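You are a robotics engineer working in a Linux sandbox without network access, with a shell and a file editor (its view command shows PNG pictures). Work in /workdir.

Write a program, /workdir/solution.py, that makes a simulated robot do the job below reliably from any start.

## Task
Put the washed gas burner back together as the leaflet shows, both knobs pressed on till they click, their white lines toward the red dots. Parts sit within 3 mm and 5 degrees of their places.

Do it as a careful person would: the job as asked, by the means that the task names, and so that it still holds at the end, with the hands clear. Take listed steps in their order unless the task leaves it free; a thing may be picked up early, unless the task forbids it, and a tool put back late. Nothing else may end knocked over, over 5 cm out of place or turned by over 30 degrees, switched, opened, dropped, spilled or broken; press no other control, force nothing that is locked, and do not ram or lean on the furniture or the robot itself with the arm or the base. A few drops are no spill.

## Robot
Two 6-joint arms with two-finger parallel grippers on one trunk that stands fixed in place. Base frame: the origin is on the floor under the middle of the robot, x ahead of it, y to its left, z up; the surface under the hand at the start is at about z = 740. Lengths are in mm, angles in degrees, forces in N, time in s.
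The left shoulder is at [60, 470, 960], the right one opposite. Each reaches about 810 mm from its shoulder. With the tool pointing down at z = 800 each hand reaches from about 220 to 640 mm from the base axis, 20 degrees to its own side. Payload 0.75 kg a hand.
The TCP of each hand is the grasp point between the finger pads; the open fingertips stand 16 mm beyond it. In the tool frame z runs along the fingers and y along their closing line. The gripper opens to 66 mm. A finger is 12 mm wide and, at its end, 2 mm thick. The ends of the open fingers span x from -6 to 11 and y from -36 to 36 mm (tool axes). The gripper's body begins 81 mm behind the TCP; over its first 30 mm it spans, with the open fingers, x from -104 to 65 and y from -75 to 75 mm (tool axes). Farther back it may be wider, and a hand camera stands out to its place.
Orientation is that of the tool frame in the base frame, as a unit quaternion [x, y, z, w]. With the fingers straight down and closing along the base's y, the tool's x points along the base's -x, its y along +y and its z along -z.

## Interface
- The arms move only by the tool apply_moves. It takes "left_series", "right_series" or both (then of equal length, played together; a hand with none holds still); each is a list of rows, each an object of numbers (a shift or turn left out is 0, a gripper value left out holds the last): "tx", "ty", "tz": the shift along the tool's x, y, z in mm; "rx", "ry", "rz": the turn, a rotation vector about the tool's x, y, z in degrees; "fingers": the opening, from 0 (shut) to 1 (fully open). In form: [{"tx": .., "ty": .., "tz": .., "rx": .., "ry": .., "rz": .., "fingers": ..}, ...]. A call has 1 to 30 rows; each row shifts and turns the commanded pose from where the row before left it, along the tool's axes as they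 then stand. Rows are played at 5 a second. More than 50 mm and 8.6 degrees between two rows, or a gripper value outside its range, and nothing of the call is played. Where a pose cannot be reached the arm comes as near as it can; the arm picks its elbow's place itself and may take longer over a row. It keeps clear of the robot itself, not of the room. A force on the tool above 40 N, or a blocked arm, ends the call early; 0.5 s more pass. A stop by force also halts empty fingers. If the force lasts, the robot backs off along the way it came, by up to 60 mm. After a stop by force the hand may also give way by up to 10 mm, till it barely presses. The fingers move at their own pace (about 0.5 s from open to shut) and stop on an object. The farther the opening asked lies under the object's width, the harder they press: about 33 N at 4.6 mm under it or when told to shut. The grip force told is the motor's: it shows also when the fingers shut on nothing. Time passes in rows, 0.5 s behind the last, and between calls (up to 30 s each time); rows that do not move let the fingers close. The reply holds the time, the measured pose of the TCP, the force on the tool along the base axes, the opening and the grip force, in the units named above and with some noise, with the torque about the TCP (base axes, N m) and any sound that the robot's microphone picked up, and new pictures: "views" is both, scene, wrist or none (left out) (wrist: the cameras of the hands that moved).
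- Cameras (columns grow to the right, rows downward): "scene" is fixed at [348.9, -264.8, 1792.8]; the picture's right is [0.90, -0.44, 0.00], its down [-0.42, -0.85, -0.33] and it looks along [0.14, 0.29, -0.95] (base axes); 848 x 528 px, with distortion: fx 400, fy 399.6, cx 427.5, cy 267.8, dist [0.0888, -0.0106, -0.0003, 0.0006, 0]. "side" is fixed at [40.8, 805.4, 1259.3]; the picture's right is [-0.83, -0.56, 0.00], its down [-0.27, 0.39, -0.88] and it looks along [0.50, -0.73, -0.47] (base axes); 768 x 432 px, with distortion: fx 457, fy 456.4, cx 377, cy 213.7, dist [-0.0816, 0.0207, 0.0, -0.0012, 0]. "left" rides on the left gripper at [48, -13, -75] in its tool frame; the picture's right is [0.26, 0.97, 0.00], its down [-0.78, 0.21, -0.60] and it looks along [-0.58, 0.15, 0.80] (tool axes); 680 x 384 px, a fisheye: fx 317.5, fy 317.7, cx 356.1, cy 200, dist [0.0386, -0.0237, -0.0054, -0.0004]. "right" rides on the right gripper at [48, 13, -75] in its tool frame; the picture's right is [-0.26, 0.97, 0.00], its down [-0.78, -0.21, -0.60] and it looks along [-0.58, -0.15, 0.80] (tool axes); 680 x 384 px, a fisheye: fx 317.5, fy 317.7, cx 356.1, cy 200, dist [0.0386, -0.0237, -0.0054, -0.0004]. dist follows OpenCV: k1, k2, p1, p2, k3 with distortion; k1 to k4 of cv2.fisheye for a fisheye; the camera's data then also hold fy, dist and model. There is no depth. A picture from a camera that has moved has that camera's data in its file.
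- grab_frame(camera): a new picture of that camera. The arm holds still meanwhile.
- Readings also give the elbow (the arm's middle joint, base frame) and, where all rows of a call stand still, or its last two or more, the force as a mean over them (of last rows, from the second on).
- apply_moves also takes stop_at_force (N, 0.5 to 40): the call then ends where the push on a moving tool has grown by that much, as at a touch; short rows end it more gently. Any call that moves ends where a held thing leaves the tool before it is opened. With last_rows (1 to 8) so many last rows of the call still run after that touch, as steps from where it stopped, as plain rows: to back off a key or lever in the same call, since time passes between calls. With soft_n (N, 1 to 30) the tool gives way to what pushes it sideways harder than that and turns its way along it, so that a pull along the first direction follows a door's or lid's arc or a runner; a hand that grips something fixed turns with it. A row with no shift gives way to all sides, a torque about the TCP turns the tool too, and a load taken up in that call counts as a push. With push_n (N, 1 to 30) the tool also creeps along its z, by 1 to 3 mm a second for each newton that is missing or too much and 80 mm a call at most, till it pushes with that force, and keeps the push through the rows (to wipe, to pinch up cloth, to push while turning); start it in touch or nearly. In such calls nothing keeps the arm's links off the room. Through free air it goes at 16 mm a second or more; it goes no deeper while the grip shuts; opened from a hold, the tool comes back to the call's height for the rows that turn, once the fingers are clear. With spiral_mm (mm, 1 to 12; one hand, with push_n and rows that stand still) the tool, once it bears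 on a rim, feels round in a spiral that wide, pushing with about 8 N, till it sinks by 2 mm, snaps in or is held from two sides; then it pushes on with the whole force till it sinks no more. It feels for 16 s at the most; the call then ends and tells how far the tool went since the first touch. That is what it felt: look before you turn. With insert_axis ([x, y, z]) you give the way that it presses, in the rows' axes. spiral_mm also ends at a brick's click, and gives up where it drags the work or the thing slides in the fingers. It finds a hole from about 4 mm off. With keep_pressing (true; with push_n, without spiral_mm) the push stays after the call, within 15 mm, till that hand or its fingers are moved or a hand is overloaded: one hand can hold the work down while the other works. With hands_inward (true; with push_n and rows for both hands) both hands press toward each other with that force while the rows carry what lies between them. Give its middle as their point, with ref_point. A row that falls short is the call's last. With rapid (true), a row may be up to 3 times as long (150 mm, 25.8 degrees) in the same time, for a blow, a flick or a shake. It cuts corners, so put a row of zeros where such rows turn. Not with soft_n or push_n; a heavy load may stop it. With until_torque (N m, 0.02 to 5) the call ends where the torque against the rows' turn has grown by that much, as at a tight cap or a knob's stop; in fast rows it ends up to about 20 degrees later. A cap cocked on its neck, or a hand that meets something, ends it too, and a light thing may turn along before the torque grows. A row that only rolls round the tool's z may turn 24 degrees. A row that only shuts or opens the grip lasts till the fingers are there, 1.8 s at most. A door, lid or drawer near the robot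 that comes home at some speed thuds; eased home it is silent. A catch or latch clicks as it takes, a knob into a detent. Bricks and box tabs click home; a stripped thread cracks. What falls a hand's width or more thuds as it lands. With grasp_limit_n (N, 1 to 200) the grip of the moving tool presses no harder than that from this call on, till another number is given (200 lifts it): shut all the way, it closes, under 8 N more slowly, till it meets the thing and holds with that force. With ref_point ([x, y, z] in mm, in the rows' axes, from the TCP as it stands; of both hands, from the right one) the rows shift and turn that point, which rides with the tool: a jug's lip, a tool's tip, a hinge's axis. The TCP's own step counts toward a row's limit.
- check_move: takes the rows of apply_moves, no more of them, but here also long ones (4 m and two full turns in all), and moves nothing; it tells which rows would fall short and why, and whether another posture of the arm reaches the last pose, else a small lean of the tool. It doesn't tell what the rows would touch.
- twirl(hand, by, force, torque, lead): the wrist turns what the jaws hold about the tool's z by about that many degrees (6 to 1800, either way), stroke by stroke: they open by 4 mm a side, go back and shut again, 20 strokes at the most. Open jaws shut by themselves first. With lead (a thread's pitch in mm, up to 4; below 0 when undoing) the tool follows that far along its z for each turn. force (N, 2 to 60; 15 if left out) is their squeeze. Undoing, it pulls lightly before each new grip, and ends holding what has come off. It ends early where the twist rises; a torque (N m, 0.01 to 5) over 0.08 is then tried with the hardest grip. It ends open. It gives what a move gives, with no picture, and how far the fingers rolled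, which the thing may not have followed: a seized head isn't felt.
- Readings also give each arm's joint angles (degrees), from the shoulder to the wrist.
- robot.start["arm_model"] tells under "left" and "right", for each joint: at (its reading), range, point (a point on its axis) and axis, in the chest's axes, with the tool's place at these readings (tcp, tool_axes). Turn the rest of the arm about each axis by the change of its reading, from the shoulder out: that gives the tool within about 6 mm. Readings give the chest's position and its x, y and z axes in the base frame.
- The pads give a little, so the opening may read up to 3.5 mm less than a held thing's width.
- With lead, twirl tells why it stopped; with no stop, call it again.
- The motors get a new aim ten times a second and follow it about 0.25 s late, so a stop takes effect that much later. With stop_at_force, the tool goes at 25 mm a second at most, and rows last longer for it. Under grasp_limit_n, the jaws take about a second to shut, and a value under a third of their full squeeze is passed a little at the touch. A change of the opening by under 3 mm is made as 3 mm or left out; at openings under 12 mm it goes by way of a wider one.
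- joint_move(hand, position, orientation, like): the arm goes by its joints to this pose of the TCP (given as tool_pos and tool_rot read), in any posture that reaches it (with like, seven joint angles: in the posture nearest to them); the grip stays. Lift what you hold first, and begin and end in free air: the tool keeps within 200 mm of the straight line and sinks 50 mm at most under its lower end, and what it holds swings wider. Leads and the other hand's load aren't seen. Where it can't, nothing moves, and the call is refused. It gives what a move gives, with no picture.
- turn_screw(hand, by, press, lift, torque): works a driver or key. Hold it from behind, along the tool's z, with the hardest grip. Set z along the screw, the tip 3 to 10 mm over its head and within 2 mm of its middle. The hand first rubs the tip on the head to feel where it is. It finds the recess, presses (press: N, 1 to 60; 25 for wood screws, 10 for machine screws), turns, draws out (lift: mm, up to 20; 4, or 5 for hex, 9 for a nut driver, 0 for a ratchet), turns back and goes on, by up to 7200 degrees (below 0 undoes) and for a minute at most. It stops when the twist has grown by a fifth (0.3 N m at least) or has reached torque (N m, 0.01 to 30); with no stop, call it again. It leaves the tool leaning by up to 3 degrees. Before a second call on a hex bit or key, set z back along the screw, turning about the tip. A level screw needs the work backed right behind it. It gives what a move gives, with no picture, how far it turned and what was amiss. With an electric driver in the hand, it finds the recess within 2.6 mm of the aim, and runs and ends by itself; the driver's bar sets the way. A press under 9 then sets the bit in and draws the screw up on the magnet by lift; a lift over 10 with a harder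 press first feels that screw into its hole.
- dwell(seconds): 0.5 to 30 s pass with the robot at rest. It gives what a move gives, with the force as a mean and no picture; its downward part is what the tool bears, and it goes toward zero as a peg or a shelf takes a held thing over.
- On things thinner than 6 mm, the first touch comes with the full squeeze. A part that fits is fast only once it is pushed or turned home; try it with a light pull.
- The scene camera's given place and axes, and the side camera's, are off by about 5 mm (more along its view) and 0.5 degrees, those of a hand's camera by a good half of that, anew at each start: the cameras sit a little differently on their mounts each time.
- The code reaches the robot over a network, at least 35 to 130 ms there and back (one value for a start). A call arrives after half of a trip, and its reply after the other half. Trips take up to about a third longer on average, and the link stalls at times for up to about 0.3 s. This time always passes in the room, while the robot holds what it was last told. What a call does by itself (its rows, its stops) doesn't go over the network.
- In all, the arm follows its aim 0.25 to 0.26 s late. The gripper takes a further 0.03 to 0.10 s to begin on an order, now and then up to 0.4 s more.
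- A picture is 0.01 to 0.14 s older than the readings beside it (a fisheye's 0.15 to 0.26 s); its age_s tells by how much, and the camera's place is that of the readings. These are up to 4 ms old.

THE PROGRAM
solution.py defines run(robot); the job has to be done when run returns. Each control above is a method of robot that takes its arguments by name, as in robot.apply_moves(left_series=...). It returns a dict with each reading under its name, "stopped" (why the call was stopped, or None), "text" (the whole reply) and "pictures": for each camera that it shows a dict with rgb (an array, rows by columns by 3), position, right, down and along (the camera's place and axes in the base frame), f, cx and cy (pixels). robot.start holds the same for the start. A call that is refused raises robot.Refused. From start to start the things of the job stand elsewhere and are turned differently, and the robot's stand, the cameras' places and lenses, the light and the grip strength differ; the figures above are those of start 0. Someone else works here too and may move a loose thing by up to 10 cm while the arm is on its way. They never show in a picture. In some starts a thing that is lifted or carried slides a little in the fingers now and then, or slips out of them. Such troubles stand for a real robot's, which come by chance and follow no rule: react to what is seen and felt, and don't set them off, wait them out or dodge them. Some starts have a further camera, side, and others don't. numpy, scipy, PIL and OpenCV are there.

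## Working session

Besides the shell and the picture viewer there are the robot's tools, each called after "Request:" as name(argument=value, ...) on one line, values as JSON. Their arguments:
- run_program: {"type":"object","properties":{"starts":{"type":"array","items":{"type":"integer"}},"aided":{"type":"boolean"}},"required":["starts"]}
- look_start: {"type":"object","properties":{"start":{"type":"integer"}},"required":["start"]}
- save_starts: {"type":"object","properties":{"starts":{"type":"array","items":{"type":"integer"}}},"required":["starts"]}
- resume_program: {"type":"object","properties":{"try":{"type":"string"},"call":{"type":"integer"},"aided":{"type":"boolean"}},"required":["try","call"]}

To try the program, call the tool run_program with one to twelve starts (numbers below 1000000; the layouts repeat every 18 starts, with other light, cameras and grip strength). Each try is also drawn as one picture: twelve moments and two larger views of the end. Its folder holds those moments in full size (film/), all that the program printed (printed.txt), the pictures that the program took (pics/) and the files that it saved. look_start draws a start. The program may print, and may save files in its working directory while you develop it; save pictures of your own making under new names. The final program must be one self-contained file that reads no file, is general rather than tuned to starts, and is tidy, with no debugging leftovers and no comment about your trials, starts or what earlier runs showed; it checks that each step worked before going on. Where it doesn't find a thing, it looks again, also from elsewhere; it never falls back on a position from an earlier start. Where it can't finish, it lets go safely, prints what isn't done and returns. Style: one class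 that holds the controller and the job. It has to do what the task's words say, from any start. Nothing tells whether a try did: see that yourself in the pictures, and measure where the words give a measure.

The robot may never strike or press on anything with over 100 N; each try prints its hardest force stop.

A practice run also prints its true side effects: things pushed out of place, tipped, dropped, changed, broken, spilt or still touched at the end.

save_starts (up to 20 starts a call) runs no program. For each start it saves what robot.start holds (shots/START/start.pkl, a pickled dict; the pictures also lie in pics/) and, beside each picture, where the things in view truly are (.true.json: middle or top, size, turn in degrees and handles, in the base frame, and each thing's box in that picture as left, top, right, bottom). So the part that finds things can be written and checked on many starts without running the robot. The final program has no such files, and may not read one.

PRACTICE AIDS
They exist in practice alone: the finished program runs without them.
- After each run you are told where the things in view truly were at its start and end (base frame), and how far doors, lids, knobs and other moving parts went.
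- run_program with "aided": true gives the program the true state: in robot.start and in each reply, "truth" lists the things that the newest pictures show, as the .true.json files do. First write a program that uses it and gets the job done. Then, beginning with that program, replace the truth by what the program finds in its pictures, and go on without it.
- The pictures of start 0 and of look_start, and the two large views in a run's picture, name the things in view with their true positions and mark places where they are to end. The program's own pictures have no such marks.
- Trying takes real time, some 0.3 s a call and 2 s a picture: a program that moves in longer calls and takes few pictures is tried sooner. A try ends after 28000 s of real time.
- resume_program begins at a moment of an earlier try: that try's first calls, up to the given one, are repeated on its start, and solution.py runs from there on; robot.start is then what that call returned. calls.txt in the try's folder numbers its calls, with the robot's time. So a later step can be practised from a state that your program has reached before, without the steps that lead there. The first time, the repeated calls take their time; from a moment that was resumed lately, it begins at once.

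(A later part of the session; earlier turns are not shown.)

```bash
cd /workdir; wc -l src/*; cat src/a_geometry.py src/b_shapes.py; tail -5 dev/collect.log; ps aux | grep python | head
```

```text
  197 src/a_geometry.py
  217 src/b_shapes.py
  330 src/c_vision.py
 1057 src/d_job.py
    2 src/e_run.py
 1803 total
"""Puts the washed gas burner back together in the order of its leaflet.

Lengths are in mm and angles in degrees. A pose is a 4 x 4 matrix, a twist is a shift followed by
a rotation vector, and the covariance of a pose is that of a twist in the thing's own axes.
Things are found and measured by laying the outlines of their shapes on the edges in a picture.
"""
from contextlib import suppress
from itertools import chain, product
from types import SimpleNamespace as Record

import cv2
import numpy as np
from scipy.spatial import cKDTree
from scipy.spatial.transform import Rotation

# ------------------------------------------------------------------------------------------ poses


def shift(*xyz):
    xyz = np.asarray(xyz[0] if len(xyz) == 1 else xyz, float)
    pose = np.tile(np.eye(4), xyz.shape[:-1] + (1, 1))
    pose[..., :3, 3] = xyz
    return pose


def turn(axis, degrees):
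    angle = np.radians(degrees)
    i, j = {'x': (1, 2), 'y': (2, 0), 'z': (0, 1)}[axis]
    pose = np.tile(np.eye(4), np.shape(angle) + (1, 1))
    pose[..., i, i] = pose[..., j, j] = np.cos(angle)
    pose[..., j, i], pose[..., i, j] = np.sin(angle), -np.sin(angle)
    return pose


def twist(vector):
    vector = np.asarray(vector, float)
    pose = shift(vector[..., :3])
    pose[..., :3, :3] = Rotation.from_rotvec(vector[..., 3:], degrees=True).as_matrix()
    return pose


def untwist(pose):
    spin = Rotation.from_matrix(pose[..., :3, :3]).as_rotvec(degrees=True)
    return np.concatenate([pose[..., :3, 3], spin], -1)


def between(first, second):
    """The second pose in the axes of the first."""
    return np.linalg.inv(first) @ second


def apply(pose, points):
    """Points (n x 3) carried by one pose or by each of many."""
    return points @ np.swapaxes(pose[..., :3, :3], -1, -2) + pose[..., None, :3, 3]


def spread(sigmas, frame=np.eye(4)):
    """Covariance of a pose that is uncertain along and about the axes of a frame given in it."""
    carry = untwist(frame @ twist(1e-4 * np.diag(sigmas)) @ np.linalg.inv(frame)) / 1e-4
    return carry.T @ carry


def unit(vectors):
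    return vectors / (np.linalg.norm(vectors, axis=-1, keepdims=True) + 1e-12)


def ramp(value, low, high):
    return np.clip((value - low) / (high - low), 0, 1)


def tilt(pose):
    return np.degrees(np.arccos(np.clip(pose[..., 2, 2], -1, 1)))


def heading(pose):
    return np.degrees(np.arctan2(pose[1, 0] - pose[0, 1], pose[0, 0] + pose[1, 1]))


def middle(kind, pose):
    return pose[:3, :3] @ kind.middle + pose[:3, 3]


def level_axes(kind, pose):
    """Axes like the robot's at the lowest level of a part, given in the part's own."""
    foot = *middle(kind, pose)[:2], apply(pose, kind.points)[:, 2].min()
    return between(pose, shift(foot))


def likeliest(cov, misses):
    """Where in a plane to try next for a hole, given the doubt about it and the tries that missed."""
    spots = np.array(list(product(np.arange(-7, 7.1, 0.25), repeat=2)))
    chances = np.exp(-0.5 * np.sum(spots @ np.linalg.inv(cov) * spots, 1))
    for miss in misses:
        chances *= 1 - 0.85 * np.exp(-0.5 * np.sum((spots - miss) ** 2, 1))
    return spots[chances.argmax()]


def pointing(yaw, lean):
    """A tool that points down, its camera at the rear, leaning forward along that yaw."""
    return turn('z', yaw) @ turn('y', 180 - np.asarray(lean, float))


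# ------------------------------------------------------------------------------------------- arms

SHOULDERS = {'left': np.array([60., 470, 960]), 'right': np.array([60., -470, 960])}
JOINT_SIGNS = {'left': np.array([-1, 1, 1, -1, 1, -1]), 'right': np.ones(6)}
UPPER_ARM, ELBOW_OFFSET, FOREARM, HAND_LENGTH = 300, 59.55, 300, 199.8
LOWEST_JOINTS = np.array([-120, -70, 23, -150, 8, -168])
HIGHEST_JOINTS = np.array([120, 66, 155, 150, 122, 168])
JOINT_SAG = np.array([0, 0.135, 0.075, 0.25, 0.2, 0])        # per mm that a degree lifts the hand
JOINT_PLAY = np.array([0.1, 0.05, 0.36, 0.1, 0.13, 0.1])     # friction, to either side
JOINT_DRAG = np.array([0, 0.085, 0, 0, 0, 0])                # more friction, per mm as above

# The hand in the tool's axes. A finger's sections are z, x from, x to, y from and y to (outward
# from half the opening); the boxes of the body are x from, x to, half of y, z from and z to.
FINGER = np.array([(-84, -36, 29, 8, 28), (-57, -28, 25, 6.5, 27), (-49, -24.6, 26.8, 6, 27),
                   (-44, -23, 25.4, 5.6, 27), (-41, -22, 22, 5.4, 27), (-40, -21.6, 21, 5.3, 21.6),
                   (16.2, -2.5, 8.1, 0, 2)])
HAND_BODY = np.array([(-35, 32, 75, -112, -74), (40, 64, 26, -100, -60),
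                      (-104, -35, 26, -130, -82), (-42, 42, 40, -240, -110)])
PAD = shift(3, 0, 9)   # the place on the fingers that is laid against a part


def forward(hand, joints):
    q = np.moveaxis(joints, -1, 0)
    return (shift(SHOULDERS[hand]) @ turn('z', q[0]) @ turn('y', q[1])
            @ shift(ELBOW_OFFSET, 0, UPPER_ARM) @ turn('y', q[2]) @ shift(0, 0, FOREARM)
            @ turn('z', q[3]) @ turn('y', q[4]) @ turn('z', q[5]) @ shift(0, 0, HAND_LENGTH))


def backward(hand, tool):
    """Joint angles for tool poses; beyond reach the elbow comes out straight."""
    wrist = tool[..., :3, 3] - HAND_LENGTH * tool[..., :3, 2] - SHOULDERS[hand]
    x, y, z = np.moveaxis(wrist, -1, 0)
    upper, bend = np.hypot(UPPER_ARM, ELBOW_OFFSET), np.arctan2(ELBOW_OFFSET, UPPER_ARM)
    span = np.clip(np.linalg.norm(wrist, axis=-1), 50, upper + FOREARM - 1e-6)
    rise = np.arccos((upper ** 2 + span ** 2 - FOREARM ** 2) / (2 * upper * span))
    fold = np.arccos((span ** 2 - upper ** 2 - FOREARM ** 2) / (2 * upper * FOREARM))
    arm = np.degrees([np.arctan2(y, x), np.arctan2(np.hypot(x, y), z) - rise - bend, fold + bend])
    rest = between(turn('z', arm[0]) @ turn('y', arm[1] + arm[2]), tool)
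    return np.stack([*arm, np.degrees(np.arctan2(rest[..., 1, 2], rest[..., 0, 2])), tilt(rest),
                     np.degrees(np.arctan2(rest[..., 2, 1], -rest[..., 2, 0]))], -1)


def jacobian(hand, joints, depth=0):
    """How far a point on the tool's axis moves along x, y and z for a degree of each joint."""
    tools = forward(hand, joints[..., None, :] + 1e-3 * np.vstack([np.zeros(6), np.eye(6)]))
    points = (tools @ (0, 0, depth, 1))[..., :3]
    return np.swapaxes(points[..., 1:, :] - points[..., :1, :], -1, -2) / 1e-3


def lags(hand, joints):
    """By how much the commands lead the joints for the arm's weight, and for their friction."""
    levers = jacobian(hand, joints, -110)[..., 2, :]
    return JOINT_SAG * levers, JOINT_PLAY + JOINT_DRAG * np.abs(levers)


def strain(joints):
    """How awkward a posture is; infinite where the arm cannot take it."""
    margin = np.minimum(joints - LOWEST_JOINTS, HIGHEST_JOINTS - joints)
    cost = (ramp(margin, 14, 0) ** 2).sum(-1) + 2 * ramp(joints[..., 2], 70, 30) ** 2
    cost += (joints[..., 3] / 90) ** 2 + 2 * ramp(joints[..., 4], 28, 8) ** 2
    cost += 0.3 * (joints[..., 5] / 150) ** 2
    return np.where(margin.min(-1) > 0, cost, np.inf)


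def clearance(tools, points, inner, outer, load=None):
    """The least gap between the points and the hand at each tool pose.

    The fingers count at all openings from inner to outer. A load is the pose of a held part in
    the tool's axes and the two corners of the box that it fills.
    """
    centres = tools[:, :3, 3]
    near = np.all((points > centres.min(0) - 170) & (points < centres.max(0) + 170), 1)
    local = apply(np.linalg.inv(tools), np.vstack([points[near], (0, 0, -1e4)])).astype(np.float32)
    x, y, z = local[..., 0], np.abs(local[..., 1]), local[..., 2]
    x0, x1, _, y1 = (np.interp(z, FINGER[:, 0], column) for column in FINGER.T[1:])
    gap = np.maximum.reduce([x0 - x, x - x1, inner / 2 - y, y - y1 - outer / 2,
                             z - FINGER[-1, 0], FINGER[0, 0] - z])
    for x0, x1, half, z0, z1 in HAND_BODY:
        gap = np.minimum(gap, np.maximum.reduce([x0 - x, x - x1, y - half, z0 - z, z - z1]))
    if load is not None:
        pose, low, high = load
        own = apply(np.linalg.inv(pose), local)
        gap = np.minimum(gap, np.maximum(low - own, own - high).max(-1))
    return gap.min(1)


def hand_corners(opening):
    """The corners of the hand in the tool's axes, those of the fingertips last."""
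    body = [(x, side * half, z) for x0, x1, half, z0, z1 in HAND_BODY
            for x, side, z in product((x0, x1), (1, -1), (z0, z1))]
    fingers = [(x, side * (opening / 2 + y1), z) for z, x0, x1, _, y1 in FINGER
               for x, side in product((x0, x1), (1, -1))]
    return np.array(body + fingers)


# ----------------------------------------------------------------------------------------- shapes


def solid(rings, look, closed=False):
    """A mesh of quads through a stack of rings of points; look names its colour, if it counts."""
    count, size, _ = rings.shape
    i, j = np.mgrid[:count if closed else count - 1, :size]
    up, on = (i + 1) % count * size, (j + 1) % size
    quads = np.stack([i * size + j, i * size + on, up + on, up + j], -1).reshape(-1, 4)
    points = rings.reshape(-1, 3)
    corners = points[quads]
    normals = unit(np.cross(corners[:, 2] - corners[:, 0], corners[:, 3] - corners[:, 1]))
    faces = {(a, b): face for face, quad in enumerate(quads.tolist())
             for a, b in zip(quad, quad[1:] + quad[:1])}
    edges = [(a, b, face, faces[b, a]) for (a, b), face in faces.items()
             if a < b and (b, a) in faces]
    return Record(points=points, quads=quads, normals=normals, edges=np.array(edges), look=look)


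def lathe(profile, look, at=(0, 0, 0), sides=32, hollow=False):
    """A round solid; its profile (radius, height) runs outward, up and inward again."""
    if not hollow:
        profile = [(1e-3, profile[0][1]), *profile, (1e-3, profile[-1][1])]
    radius, height = np.array(profile, float).T[..., None]
    angle = np.arange(sides) * 2 * np.pi / sides
    radius = radius * (1 + (np.pi / sides) ** 2 / 3)
    rings = np.stack([radius * np.cos(angle), radius * np.sin(angle), height + 0 * angle], -1)
    return solid(rings + at, look, hollow)


def slab(sections, half, look, pose=np.eye(4)):
    """A plate in the x-z plane; each section is a left and a right corner (x, z), bottom first."""
    rings = np.array([[(a, -half, b), (c, -half, d), (c, half, d), (a, half, b)]
                      for a, b, c, d in sections], float)
    ends = [ring.mean(0) + 1e-3 * (ring - ring.mean(0)) for ring in rings[[0, -1]]]
    return solid(apply(pose, np.array([ends[0], *rings, ends[1]])), look)


def box(x0, x1, half, z0, z1, look, pose=np.eye(4)):
    return slab([(x0, z0, x1, z0), (x0, z1, x1, z1)], half, look, pose)


def basin(profile, half_x, half_y, look):
    """A solid with rounded corners; its profile (radius of the corners, height) runs upward."""
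    angles = np.radians([90 * side + angle for side in range(4)
                         for angle in (*np.zeros(7), 22.5, 45, 67.5)])
    corners = np.array([(1, -1), (1, 1), (-1, 1), (-1, -1), (1, -1)]) * (half_x, half_y)
    shares = np.minimum(np.arange(10) / 6, 1)[:, None]
    spine = np.vstack([a + shares * (b - a) for a, b in zip(corners, corners[1:])])
    outward = np.stack([np.cos(angles), np.sin(angles)], -1)
    rings = [np.c_[spine + radius * outward, np.full(40, z)] for radius, z in profile]
    return solid(np.array([rings[0] * (1e-3, 1e-3, 1), *rings, rings[-1] * (1e-3, 1e-3, 1)]), look)


def dot(radius, at, look):
    return lathe([(radius, 0.1), (radius, 0.12)], look, at, 16)


def cloud(shape, spacing=6):
    """Points spread over the faces of a shape."""
    patches = []
    for mesh in shape:
        for a, b, c, d in mesh.points[mesh.quads]:
            u, v = (np.linspace(0, 1, int(max(map(np.linalg.norm, sides)) / spacing * 1.5) + 2)
                    for sides in ((b - a, c - d), (d - a, c - b)))
            low, high = a + u[:, None] * (b - a), d + u[:, None] * (c - d)
            patches.append((low + v[:, None, None] * (high - low)).reshape(-1, 3))
    points = np.vstack(patches)
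    points = points[np.argsort(-points[:, 2] - 0.1 * np.hypot(*points.T[:2]))]
    return points[np.unique(np.round(points / spacing), axis=0, return_index=True)[1]]


def hand_points(opening):
    """Points spread over the hand, in the tool's axes."""
    z, x0, x1, y0, y1 = FINGER.T + opening / 2 * np.array([0, 0, 0, 1, 1])[:, None]
    rings = np.array([(x0, y0, z), (x1, y0, z), (x1, y1, z), (x0, y1, z)]).transpose(2, 0, 1)
    finger = cloud([solid(rings, None)], 8)
    body = cloud([box(*row, None) for row in HAND_BODY], 22)
    return np.vstack([finger, finger * (1, -1, 1), body])


def holds(width, room, contact, leans, yaws=(0,), back=0.0, toll=0.0, risk=0.0):
    """Ways to hold a part, one for each lean and yaw about a contact frame in the part's axes.

    The room is left beside the part as the fingers come, and a shallow hold stays back from the
    contact. The risk counts against taking the part so, and the toll against fitting it so.
    """
    return [Record(width=width, opening=width + 2 * room, toll=toll, risk=risk,
                   tool=contact @ pointing(yaw, lean) @ shift(0, 0, -back) @ np.linalg.inv(PAD))
            for yaw in yaws for lean in leans]


def kind(name, shape, ways, entry, guided, falls, release=-2, spins=range(0, 360, 15),
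         marks=None, turns=(0,)):
    """A kind of part.

    Its grasps are tool poses in its axes: a row for each way to hold it, a column for each spin
    about its axis. At the entry's height above its seat it can first touch, below the guided
    height it is surely in, and the hand takes it down to the release height at most. The falls
    are the turns by which it can lie tipped over. Upright it is known by its marks, and it may
    stand at each of the turns.
    """
    points, spins = cloud(shape, 4), turn('z', np.array(spins))
    low, high = points.min(0), points.max(0)
    for way in ways:
        x, y, z = (apply(np.linalg.inv(way.tool), points) - PAD[:3, 3]).T
        way.approach = max(32, 20 - z[(np.abs(x) < 20) & (np.abs(y) < way.opening / 2 + 9)].min())
    fallen = []
    for fall in falls:
        tipped = turn(*fall) @ shift(-(low + high) / 2)
        angles = np.arange(0, 1 if fall == UPSIDE_DOWN else 360, 15)
        fallen.append(shift(0, 0, -apply(tipped, points)[:, 2].min()) @ turn('z', angles) @ tipped)
    return Record(name=name, shape=shape, points=cloud(shape), skin=cKDTree(points), low=low,
                  high=high, middle=(low + high) / 2, holds=ways, spins=spins,
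                  grasps=np.array([spins @ way.tool for way in ways]), entry=entry, guided=guided,
                  release=release, marks=marks or shape, upright=turn('z', np.array(turns)),
                  fallen=fallen)


TABLE = 740.0          # heights in the robot's frame
TRAY_FLOOR = 744.0
PLATE = 810.0

# The base's axes start in the middle of the burner, on the plate; x leads away from the knobs.
SOCKETS = [turn('z', angle) @ shift(98, 0, 0) for angle in (315, 225, 45, 135)]
NOZZLES = [shift(0, y, 20.2) for y in (-15, 15)]
SPINDLES = [shift(-138, y, 0) for y in (-55, 55)]
BASE_BODY = [box(-170, 110, 115, -62, 0, None)]
BASE = [lathe([(35, 0), (35, 13.7), (32, 14), (32, 20.2)], None),
        *(box(-13.25, 13.25, 7.8, 0, 17.35, 'dark', at) for at in SOCKETS),
        *(lathe([(3.7, 0), (3.7, 10.7), (3.1, 11.3)], 'brass', at[:3, 3], 16) for at in NOZZLES),
        *(lathe([(2.85, 0), (2.85, 13.1), (2.25, 13.7)], 'brass', at[:3, 3], 16)
          for at in SPINDLES),
        *(dot(3.7, at[:3, 3] + (28, 0, 0), 'red') for at in SPINDLES),
        *(dot(1.7, (at @ turn('z', angle) @ shift(28.1, 0, 0))[:3, 3], 'dark')
          for at in SPINDLES for angle in (90, 135))]
GAS_INLET = [box(110, 135, 9, -50, -30, None, shift(0, -70, 0))]
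HOLDER = [box(-14, 14, 8.5, 0, 18.5, None)]
TRAY = [basin([(12, 0), (18, 9), (18, 11), (17, 12)], 147, 117, 'cream')]
TRAY_RIM = [*(box(x - 3, x + 3, 135, 11, 13, None) for x in (-162, 162)),
            *(box(-165, 165, 3, 11, 13, None, shift(0, y, 0)) for y in (-132, 132))]
LEAFLET = [box(0, 2, 212, 0, 300, 'white', turn('y', 29.5))]
ROBOT_STAND = [box(175, 190, 590, 780, 848, None)]

LEANS = (-50, -35, -20, -10, 0, 10, 20, 28, 35, 42, 48, 54)
FEW_LEANS = (-35, -20, 0, 15, 30, 45)
FLAT_LEANS = (-110, -90, -75, -62, 62, 75, 90, 110)
EDGE_LEANS = (-56, -50, -44, -38, 44, 50, 56)
UPWARD_LEANS = (-150, -120, 120, 150, 180)
UPSIDE_DOWN = 'x', 180
OVER = turn(*UPSIDE_DOWN)
NEVER = np.inf         # the toll of a hold that only serves to turn a part over or to pass it on

BOWL = kind('drip bowl',
            [lathe([(35.5, 0), (62.7, 0), (75, 15.6), (75, 17), (73, 17), (61.7, 2.4),
                    (35.5, 2.4)], 'dark', sides=48, hollow=True)],
            holds(2, 4.5, shift(0, 70.2, 11.5) @ turn('x', -28), (-15, 0, 15), (0, 180)),
            entry=20.2, guided=7, falls=[])
TUBE = kind('mixer tube',
            [lathe([(7.2, 0), (7.9, 0.7), (7.9, 21.3), (7.2, 22), (5.5, 22), (4.2, 20.5)], 'brass',
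                   sides=24), dot(4.2, (0, 0, 20.5), 'dark')],
            [*holds(15.8, 6, shift(0, 0, 15.5), LEANS),
             *holds(15.8, 4, shift(0, 0, 15.5), LEANS, back=3.5, toll=3),
             *holds(15.8, 4, shift(0, 0, 11), (-90, 70, 110), back=3, toll=NEVER),
             *holds(22, 4, shift(0, 0, 11) @ turn('x', 90), (-20, 0, 20), back=3, toll=NEVER,
                    risk=4)],
            entry=11.3, guided=6, falls=[('x', 90)])
OTHER_END = shift(0, 0, 22) @ OVER   # both ends of a tube are alike
HEAD_DOTS = [dot(3.7, turn('z', angle)[:3, 0] * 41.3 + (0, 0, 35.3), 'dark')
             for angle in range(0, 360, 60)]
HEAD = kind('burner head',
            [lathe([(32.8, 0), (32.8, 34.7), (50, 34.7), (50, 35.3), (33, 35.3), (33, 40), (32, 41),
                    (30, 41), (29, 40), (29, 35.3), (12.1, 35.3), (12.1, 52.1), (11.2, 53)],
                   'steel', sides=40), *HEAD_DOTS],
            holds(24.2, 6, shift(0, 0, 49), LEANS), entry=30, guided=4.5, falls=[('x', 63.6)],
            marks=HEAD_DOTS, turns=range(0, 60, 6))
RING = kind('flame ring',
            [lathe([(33.3, 0), (51, 0), (51, 7.7), (46.9, 12.5), (33.3, 12.5)], 'brass', sides=48,
                   hollow=True)],
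            [*holds(17.7, 5, shift(0, 42.15, 13.2), LEANS, (0, 180)),
             *holds(17.7, 5, shift(0, 42.15, 1) @ OVER, FEW_LEANS, toll=NEVER)],
            entry=6, guided=4.4, falls=[UPSIDE_DOWN], release=1.5)
CROWN = kind('burner crown', [lathe([(19, 0), (19, 25.2), (18.2, 26)], 'brass')],
             [*holds(38, 5, shift(0, 0, 20), LEANS),
              *holds(38, 5, shift(0, 0, 9), (*FLAT_LEANS, *UPWARD_LEANS), toll=NEVER)],
             entry=17.7, guided=9, falls=[('x', 90)])
CAP = kind('burner cap',
           [lathe([(11.2, 0), (11.2, 7.9), (20.5, 7.9), (22, 9.4), (22, 14.3), (20.3, 16)],
                  'dark')],
           [*holds(44, 6, shift(0, 0, 13), LEANS),
            *holds(22.4, 6, shift(0, 0, -2) @ OVER, FEW_LEANS, toll=NEVER)],
           entry=8, guided=3.8, falls=[('x', 40), UPSIDE_DOWN])
PRONG_TOP = [(-10, 73.4, 10, 73.4), (-10, 73.41, 10, 87.8), (-10, 73.42, 4.6, 93),
             (-10.01, 73.43, -10, 92.2), (-56, 80.7, -56, 89.6)]
PRONG = kind('pan prong', [slab([(-10, 0, 10, 0), *PRONG_TOP], 4.35, 'dark')],
             [*holds(8.7, 8, shift(0, 0, 42), LEANS + FLAT_LEANS, (180,)),
              *holds(8.7, 8, shift(0, 0, 42), LEANS + FLAT_LEANS, toll=3),
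              *holds(8.7, 8, shift(0, 0, 62), LEANS + FLAT_LEANS, (180,), toll=3),
              *holds(8.7, 8, shift(-1, 0, 81), LEANS + FLAT_LEANS, (0, 180), toll=7, risk=3),
              *holds(8.7, 8, shift(-38, 0, 85), LEANS + FLAT_LEANS, (0, 180), toll=NEVER, risk=3),
              *holds(8.7, 8, shift(0, 0, 10), UPWARD_LEANS, (0, 180), toll=NEVER),
              *holds(20, 7, shift(0, 0, 40), EDGE_LEANS + FLAT_LEANS, (90, 270), toll=1),
              *holds(20, 7, shift(0, 0, 33), (38, *EDGE_LEANS, *FLAT_LEANS), (90, 270), toll=2),
              *holds(20, 7, shift(0, 0, 58), FLAT_LEANS, (90, 270), toll=4),
              *(way for side, z in product((90, -90), (8, 20, 33, 46, 59))
                for way in holds(20, 4.5, shift(0, 0, z) @ turn('x', side) @ shift(0, 0, 5.3),
                                 FEW_LEANS, (90, 270), toll=9, risk=10 - z / 20))],
             entry=17.4, guided=9, spins=[0], turns=range(-102, -77, 6),
             falls=[('x', 90), ('x', -90), ('y', -60.3), ('y', 90), ('y', 183.2)],
             marks=[slab([(-10, 19, 10, 19), *PRONG_TOP], 4.35, 'dark')])
KNOB_LINE = [box(0.2, 13.6, 1.6, 24, 24.15, 'white')]
KNOB = kind('knob', [lathe([(19, 0), (19, 3.9), (15.5, 4.9), (15, 21.1), (13.6, 24)], 'dark')],
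            [*(way for lean in LEANS
               for way in holds(30.5, 6, shift(0, 0, 17), [lean], toll=(lean / 24) ** 6)),
             *holds(38, 5, shift(0, 0, 2), (*FLAT_LEANS, *UPWARD_LEANS), toll=NEVER)],
            entry=13.7, guided=9, falls=[('x', 103), UPSIDE_DOWN], release=-12)
KEYED = (PRONG, KNOB)   # these have to sit at one heading
021_start189 57
021_start192 8 ended DeadEnd('no grasp takes the pan prong to its place') 658
021_start192 9 ended DeadEnd('no grasp takes the pan prong to its place') 668
021_start192 47
021_start197 62
agent    10577  0.0  0.0   3528  2396 ?        S    02:37   0:00 xargs -P2 -n1 python collect.py
agent    10800  0.0  0.0   4320  2652 ?        S    02:57   0:00 grep python
```

```bash
cd /workdir; cat src/c_vision.py | head -420
```

```text
# ----------------------------------------------------------------------------------------- vision

BLUR = 0.4         # pixels by which all edges of a thing may seem to lie too far in or out
ROUGHNESS = 0.25   # mm by which a shape may differ from its thing; nearby, that is many pixels


def camera_pose(shot):
    pose = shift(shot['position'])
    left, _, right = np.linalg.svd(np.array([shot['right'], shot['down'], shot['along']]).T)
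    pose[:3, :3] = left @ right
    return pose


def develop(shot, pose):
    """A picture ready for measuring, with its colours balanced and the camera's pose."""
    rgb = shot['rgb'].astype(np.float32)
    plain = rgb[(rgb.min(2) > 25) & (rgb.max(2) < 245)][::7]
    rgb /= np.median(plain / plain.mean(1, keepdims=True), 0)
    rgb = cv2.GaussianBlur(rgb, (0, 0), 0.6)
    free = np.zeros(rgb.shape[:2], np.uint8)
    free[4:-4, 4:-4] = 1
    fisheye = shot.get('model') == 'fisheye'
    if fisheye:
        rows, columns = np.indices(free.shape)
        free[np.hypot(columns - shot['cx'], rows - shot['cy']) > shot['f']] = 0
    return Record(rgb=rgb, tones=tones(rgb), free=free, pose=pose, fisheye=fisheye,
                  focal=np.array([shot['f'], shot.get('fy', shot['f'])]),
                  centre=np.array([shot['cx'], shot['cy']]),
                  bend=[float(k) for k in shot.get('dist', np.zeros(5))])


def tones(rgb):
    """For each look, a measure that is high on things of that look."""
    red, green, blue = np.moveaxis(rgb, -1, 0)
    total = np.maximum(red + green + blue, 0) + 45
    brass = 3 * (0.6 * red + 0.4 * green - blue) / total
    dark = -np.log(total + 30) - np.minimum(brass, 0.35)
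    steel = -3 * np.minimum(brass, 0.4)
    return dict(dark=dark, white=-dark, brass=brass, steel=steel, cream=-0.7 * steel - 0.7 * dark,
                red=4 * (red - green) / total)


def project(picture, points):
    """The pixels of points that are given in the camera's axes."""
    x, y, z = np.moveaxis(points, -1, 0)
    k = picture.bend
    if picture.fisheye:
        radius = np.sqrt(x * x + y * y) + 1e-9
        angle = np.arctan2(radius, z)
        s = angle * angle
        scale = angle * (1 + s * (k[0] + s * (k[1] + s * (k[2] + s * k[3])))) / radius
        u, v = x * scale, y * scale
    else:
        z = np.maximum(z, 1)
        x, y = x / z, y / z
        s = np.minimum(x * x + y * y, 2.5)
        scale = 1 + s * (k[0] + s * (k[1] + s * k[4]))
        u = x * scale + 2 * k[2] * x * y + k[3] * (s + 2 * x * x)
        v = y * scale + 2 * k[3] * x * y + k[2] * (s + 2 * y * y)
    return np.stack([u, v], -1) * picture.focal + picture.centre


def pixel(image, uv):
    column, row = np.moveaxis((uv + 0.5).astype(np.int32), -1, 0)
    return image[np.clip(row, 0, image.shape[0] - 1), np.clip(column, 0, image.shape[1] - 1)]


def mask_fingers(picture, mount, opening):
    """Takes what the fingers cover out of a hand's picture."""
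    covered = np.zeros_like(picture.free)
    levels = np.union1d(FINGER[:, 0], np.arange(-70, 16, 14))
    sections = np.array([np.interp(levels, FINGER[:, 0], column) for column in FINGER.T]).T
    for side, k, part in product((1, -1), range(len(levels) - 1), range(4)):
        corners = [(x, side * (opening / 2 + y0 + (y1 - y0) * share / 4), z)
                   for z, x0, x1, y0, y1 in sections[k:k + 2]
                   for x, share in product((x0, x1), (part, part + 1))]
        uv = project(picture, apply(np.linalg.inv(mount), np.array(corners)))
        cv2.fillConvexPoly(covered, cv2.convexHull(np.round(uv).astype(np.int32)), 1)
    picture.free[cv2.dilate(covered, np.ones((7, 7), np.uint8)) > 0] = 0


def without(picture, points):
    """A copy of a picture with that taken out which these closely set points cover."""
    local, free = apply(np.linalg.inv(picture.pose), points), picture.free.copy()
    local = local[local[:, 2] > 20]
    radii = 3.5 * picture.focal[0] / np.linalg.norm(local, axis=1) + 1.5
    for (u, v), radius in zip(project(picture, local), radii):
        cv2.circle(free, (round(u), round(v)), int(radius), 0, -1)
    return Record(**{**vars(picture), 'free': free})


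def hides(mesh, eye, points, slack=0.0):
    """Which of the points the mesh hides from the eye."""
    corners, rays = mesh.points - eye, points - eye
    middle = corners.mean(0)
    radius = np.linalg.norm(corners - middle, axis=1).max()
    near = np.linalg.norm(np.cross(unit(rays), middle), axis=1) < radius
    if near.any():
        depth = np.sum(mesh.normals * corners[mesh.quads[:, 0]], 1)
        quads, rays = corners[mesh.quads[depth < 0]], rays[near]
        walls = np.cross(quads, np.roll(quads, -1, 1))
        hit = rays @ mesh.normals[depth < 0].T < depth[depth < 0] - slack
        for k in range(4):
            hit &= rays @ walls[:, k].T <= 0
        near[near] = hit.any(1)
    return near


def outline(picture, shape, pose, spacing=3.0, others=()):
    """Points on the outline of a shape at a pose, with the way outward at each of them.

    The others are pairs of a shape and its pose. Points that they hide are left out, and so are
    those that have something of the same look behind them.
    """
    eye, step = between(pose, picture.pose)[:3, 3], spacing / picture.focal[0]
    found = []
    for index, mesh in enumerate(shape):
        if mesh.look:
            front = np.sum(mesh.normals * (eye - mesh.points[mesh.quads[:, 0]]), 1) > 0
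            edges = mesh.edges[front[mesh.edges[:, 2]] != front[mesh.edges[:, 3]]]
            a, b = mesh.points[np.where(front[edges[:, 2:3]], edges[:, :2], edges[:, 1::-1]).T]
            lengths = np.linalg.norm(unit(a - eye) - unit(b - eye), axis=1)
            ends = np.cumsum(lengths)
            along = np.arange(step / 2, lengths.sum(), step)
            k = np.minimum(np.searchsorted(ends, along), len(ends) - 1)
            points = b[k] + (a - b)[k] * ((ends[k] - along) / lengths[k])[:, None]
            found.append((points, unit(np.cross((b - a)[k], eye - points)), np.full(len(k), index)))
    points, outward, meshes = map(np.concatenate, zip(*found))
    looks = np.array([str(mesh.look) for mesh in shape])[meshes]
    grain = np.linalg.norm(points - eye, axis=1)[:, None] / picture.focal[0]
    keep = np.ones(len(points), bool)
    for things, at, margins in [(shape, pose, (1.2,)), *((*other, (1.2, 5)) for other in others)]:
        into = between(at, pose)
        own_eye = apply(into, eye[None])[0]
        for mesh, margin in product(things, margins):
            alike = (looks == mesh.look)[:, None]
            if margin < 2 or alike.any():
                rays = apply(into, points + outward * grain * margin) - own_eye
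                keep &= ~hides(mesh, own_eye, own_eye + rays * np.where(alike, 3, 1), 0.3)
    return Record(points=points[keep], outward=outward[keep], meshes=meshes[keep],
                  looks=looks[keep])


def subset(samples, keep):
    return Record(**{name: values[keep] for name, values in vars(samples).items()})


def contrast(picture, samples, poses, probe):
    """How each outline point stands out at each of many poses, from -1 to 1; NaN where unseen."""
    views = between(picture.pose, poses)
    inner, outer = (project(picture, apply(views, samples.points + way * samples.outward))
                    for way in (-probe, probe))
    result = np.zeros(inner.shape[:2], np.float32)
    for look in set(samples.looks):
        own, tone = samples.looks == look, picture.tones[look]
        result[:, own] = pixel(tone, inner[:, own]) - pixel(tone, outer[:, own])
    seen = pixel(picture.free, inner) & pixel(picture.free, outer)
    return np.where(seen, np.clip(result / 0.35, -1, 1), np.nan)


def agreement(contrasts):
    """The mean contrast of an outline, lowered where much of it is unseen."""
    seen = np.isfinite(contrasts).sum(1)
    return np.nansum(contrasts, 1) / (0.7 * seen + 0.3 * contrasts.shape[1] + 1e-9)


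def nearest_edges(picture, uv, normals, looks, reach):
    """How far along each normal the fitting edge lies, in pixels, and how strong it is."""
    offsets = np.arange(-reach - 3, reach + 3.01, 0.25)
    lines = (uv[:, None] + normals[:, None] * offsets[:, None]).astype(np.float32)
    across = (normals[:, None, ::-1] * (0.8, -0.8)).astype(np.float32)
    rgb = sum(cv2.remap(picture.rgb, lines + k * across, None, cv2.INTER_CUBIC)
              for k in (-1, 0, 1)) / 3
    tone, offsets = tones(rgb), offsets[10:-10]

    def at(values, k):
        return values[:, 10 + k:values.shape[1] - 10 + k]

    def drop(look):
        return at(tone[look], -5) - at(tone[look], 5)

    slope = np.linalg.norm(at(rgb, -3) - at(rgb, 3), axis=2)
    slope /= 0.577 * rgb.sum(2).mean(1, keepdims=True) + 25
    behind, inside = at(tone['brass'], 7), np.maximum(at(tone['brass'], -5), at(tone['brass'], -10))
    gates = dict(dark=0.25 + 0.75 * ramp(drop('dark'), -0.03, 0.08),
                 brass=ramp(behind, 0.65, 0.35) * (0.3 + 0.7 * ramp(inside - behind, 0, 0.2)),
                 red=ramp(drop('red'), 0, 0.16), white=ramp(drop('white'), 0, 0.2),
                 cream=0.1 + 0.9 * ramp(drop('cream') + drop('white'), -0.05, 0.15),
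                 steel=0.5 + 0.5 * ramp(drop('steel'), -0.06, 0.18))
    gate = sum(values * (looks == look)[:, None] for look, values in gates.items())
    merit = np.sqrt(np.minimum(slope, 0.35)) * gate * np.exp(-0.5 * (offsets / reach) ** 2)
    merit = merit[:, 1:-1] * (slope[:, 1:-1] >= slope[:, :-2]) * (slope[:, 1:-1] > slope[:, 2:])
    i, j = np.arange(len(uv)), merit.argmax(1) + 1
    before, peak, after = slope[i, j - 1], slope[i, j], slope[i, j + 1]
    fine = np.clip(0.5 * (before - after) / (before - 2 * peak + after - 1e-9), -1, 1)
    return offsets[j] + 0.25 * fine, peak * gate[i, j] * (merit.max(1) > 0)


def flow(picture, pose, points):
    """The pixels of a thing's points, and how they move with each component of a twist."""
    poses = between(picture.pose, pose) @ twist(1e-2 * np.vstack([np.zeros(6), np.eye(6)]))
    uv = project(picture, apply(poses, points))
    return uv[0], np.moveaxis(uv[1:] - uv[0], 0, -1) / 1e-2


def fit(picture, shape, expected, cov, start=None, others=(), reaches=(5, 3, 2, 1.5)):
    """The pose that best agrees both with the picture and with what was expected.

    Blur may swell or shrink the whole outline, so that counts for nothing. The quality is the
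    share of the visible outline that lies on an edge.
    """
    pose, prior = expected if start is None else start, np.linalg.inv(cov)
    for reach in reaches:
        samples = outline(picture, shape, pose, others=others)
        uv, motion = flow(picture, pose, samples.points)
        keep = pixel(picture.free, uv) > 0
        if keep.sum() < 8:
            return Record(pose=expected, cov=cov, quality=0.0, count=0)
        samples, uv, motion = subset(samples, keep), uv[keep], motion[keep]
        sight = samples.points - between(pose, picture.pose)[:3, 3]
        tangents = unit((motion[..., :3] @ np.cross(sight, samples.outward)[..., None])[..., 0])
        normals = tangents[:, ::-1] * (1, -1)
        rates = (normals[:, None] @ motion)[:, 0]
        way = np.sign(np.sum(rates[:, :3] * samples.outward, 1))[:, None]
        coarse = np.hypot(1, ROUGHNESS * picture.focal[0] / np.linalg.norm(sight, axis=1))[:, None]
        normals, rates = normals * way * coarse, rates * way / coarse
        offsets, strength = nearest_edges(picture, uv, normals, samples.looks, reach)
        misses, away = offsets, untwist(between(expected, pose))
        for _ in range(6):
            weights = ramp(strength, 0.03, 0.15) / (1 + (misses / (0.3 * reach)) ** 2) ** 2
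            swell = weights / (weights.sum() + BLUR ** -2)
            weighted = (rates - swell @ rates) * weights[:, None]
            info = weighted.T @ rates
            step = np.linalg.solve(info + prior, weighted.T @ offsets - prior @ away)
            misses = offsets - rates @ step
            misses -= swell @ misses
        pose = pose @ twist(step)
    good = (np.abs(misses) < 1) & (strength > 0.05)
    return Record(pose=pose, cov=np.linalg.inv(info + prior), quality=good.mean(), count=len(good),
                  uv=uv + normals * (rates @ step)[:, None], good=good,  #D
                  info=info, pull=rates.T @ (weights * misses))


def match_marks(picture, shape, expected, cov, start, others=()):
    """Moves a pose so that each separate mark of the shape lands on its match nearby."""
    pose, prior = start, np.linalg.inv(cov)
    for span in (14, 7):
        samples = outline(picture, shape, pose, 2, others)
        uv, motion = flow(picture, pose, samples.points)
        normals = 1.5 * unit((motion[..., :3] @ samples.outward[..., None])[..., 0])
        moves = np.array(list(product(range(-span, span + 1), repeat=2)))
        marks = []
        for mesh in set(samples.meshes):
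            own = (samples.meshes == mesh) & (pixel(picture.free, uv) > 0)
            if own.sum() >= 8 and np.linalg.norm(normals[own].mean(0)) < 0.5:
                tone, moved = picture.tones[shape[mesh].look], uv[own] + moves[:, None]
                steps = pixel(tone, moved - normals[own]) - pixel(tone, moved + normals[own])
                merit = np.clip(steps, -0.3, 0.3).mean(1)
                if merit.max() > 0.08:
                    marks.append(np.r_[samples.points[own].mean(0), moves[merit.argmax()]])
        if len(marks) < 2:
            break
        centres, moves = np.hsplit(np.array(marks), [3])
        seen = flow(picture, pose, centres)[0] + moves
        for scale in (10, 8, 6, 4, 3, 2, 2):
            uv, motion = flow(picture, pose, centres)
            rates = motion.reshape(-1, 6)
            weights = np.repeat(1 / (1 + np.sum((seen - uv) ** 2, 1) / scale ** 2), 2)
            pull = rates.T @ (weights * (seen - uv).ravel()) - prior @ untwist(between(expected, pose))
            pose = pose @ twist(np.linalg.solve(rates.T @ (rates * weights[:, None]) + prior, pull))
    return pose


def scan(picture, shape, stances, centre, extent, step, count=4):
    """The best places for a shape within a rectangle, as pairs of agreement and pose.

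    A stance is the shape's pose at x = y = 0, which gives its height and how it is turned.
    """
    axes = (np.arange(c - e, c + e + 1, step) for c, e in zip(centre, extent))
    spots = np.stack(np.meshgrid(*axes, [stances[0][2, 3]]), -1).reshape(-1, 3)
    uv = project(picture, apply(np.linalg.inv(picture.pose), spots))
    spots = spots[np.all((uv > -30) & (uv < np.array(picture.free.shape[::-1]) + 30), 1)]
    cells = np.round(unit(spots - picture.pose[:3, 3]) / 0.2) @ (1, 100, 0)
    size = np.ptp(np.vstack([mesh.points for mesh in shape]), axis=0).max()
    found = []
    for cell, stance in product(np.unique(cells), stances):
        poses = shift(spots[cells == cell] * (1, 1, 0)) @ stance
        middle = shift(*spots[cells == cell].mean(0)[:2], 0) @ stance
        grain = np.linalg.norm((middle - picture.pose)[:3, 3]) / picture.focal[0]
        samples = outline(picture, shape, middle, max(1.5, size / grain / 80))
        probe = max(0.8 * step, 1.2 * grain)
        for used, kept in ((11, max(40, len(poses) // 12)), (90, 12)):
            some = subset(samples, np.s_[::len(samples.points) // used + 1])
            merit = agreement(contrast(picture, some, poses, probe))
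            best = np.argsort(-merit)[:kept]
            poses = poses[best]
        found += zip(merit[best], poses)
    places = []
    for merit, pose in sorted(found, key=lambda place: -place[0])[:400]:
        if all(np.linalg.norm((pose - other)[:2, 3]) > 0.4 * size for _, other in places):
            places.append((merit, pose))
    return places[:count]


def hunt(picture, shape, expected, cov, others=(), tries=3):
    """Like fit, for a thing that may be far off: starts from the best of many poses drawn by cov."""
    random = np.random.default_rng(0)
    draws = random.multivariate_normal(np.zeros(6), cov, 3000)
    samples = outline(picture, shape, expected, 2, others)
    samples = subset(samples, np.s_[::len(samples.points) // 150 + 1])
    size = np.ptp(shape[0].points, axis=0).max()
    for share, kept in ((0.35, 60), (0.15, 60), (0, tries)):
        merit = agreement(contrast(picture, samples, expected @ twist(draws), 0.5 + share * size / 8))
        draws = draws[np.argsort(-merit)[:kept]]
        if share:
            draws = np.repeat(draws, 25, 0) + share * random.multivariate_normal(np.zeros(6), cov, 25 * kept)
    results = [fit(picture, shape, expected, cov, start, others)
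               for start in [expected, *(expected @ twist(draws))]]
    return max(results, key=lambda result: result.quality * result.count ** 0.25)


def read_line(picture, pose, others):
    """By how much a knob is turned from a pose, going by its white line; None if none shows."""
    poses = pose @ turn('z', np.arange(0, 360, 2))
    merits = agreement(contrast(picture, outline(picture, KNOB_LINE, pose, 1), poses, 1))
    if merits.max() < 0.5:
        return None
    cov = spread([1, 1, 0.1, 0.1, 0.1, 10])
    line = fit(picture, KNOB_LINE, poses[merits.argmax()], cov, None, others, (3, 2, 1.5))
    return heading(between(pose, line.pose)) if line.quality > 0.5 else None
```

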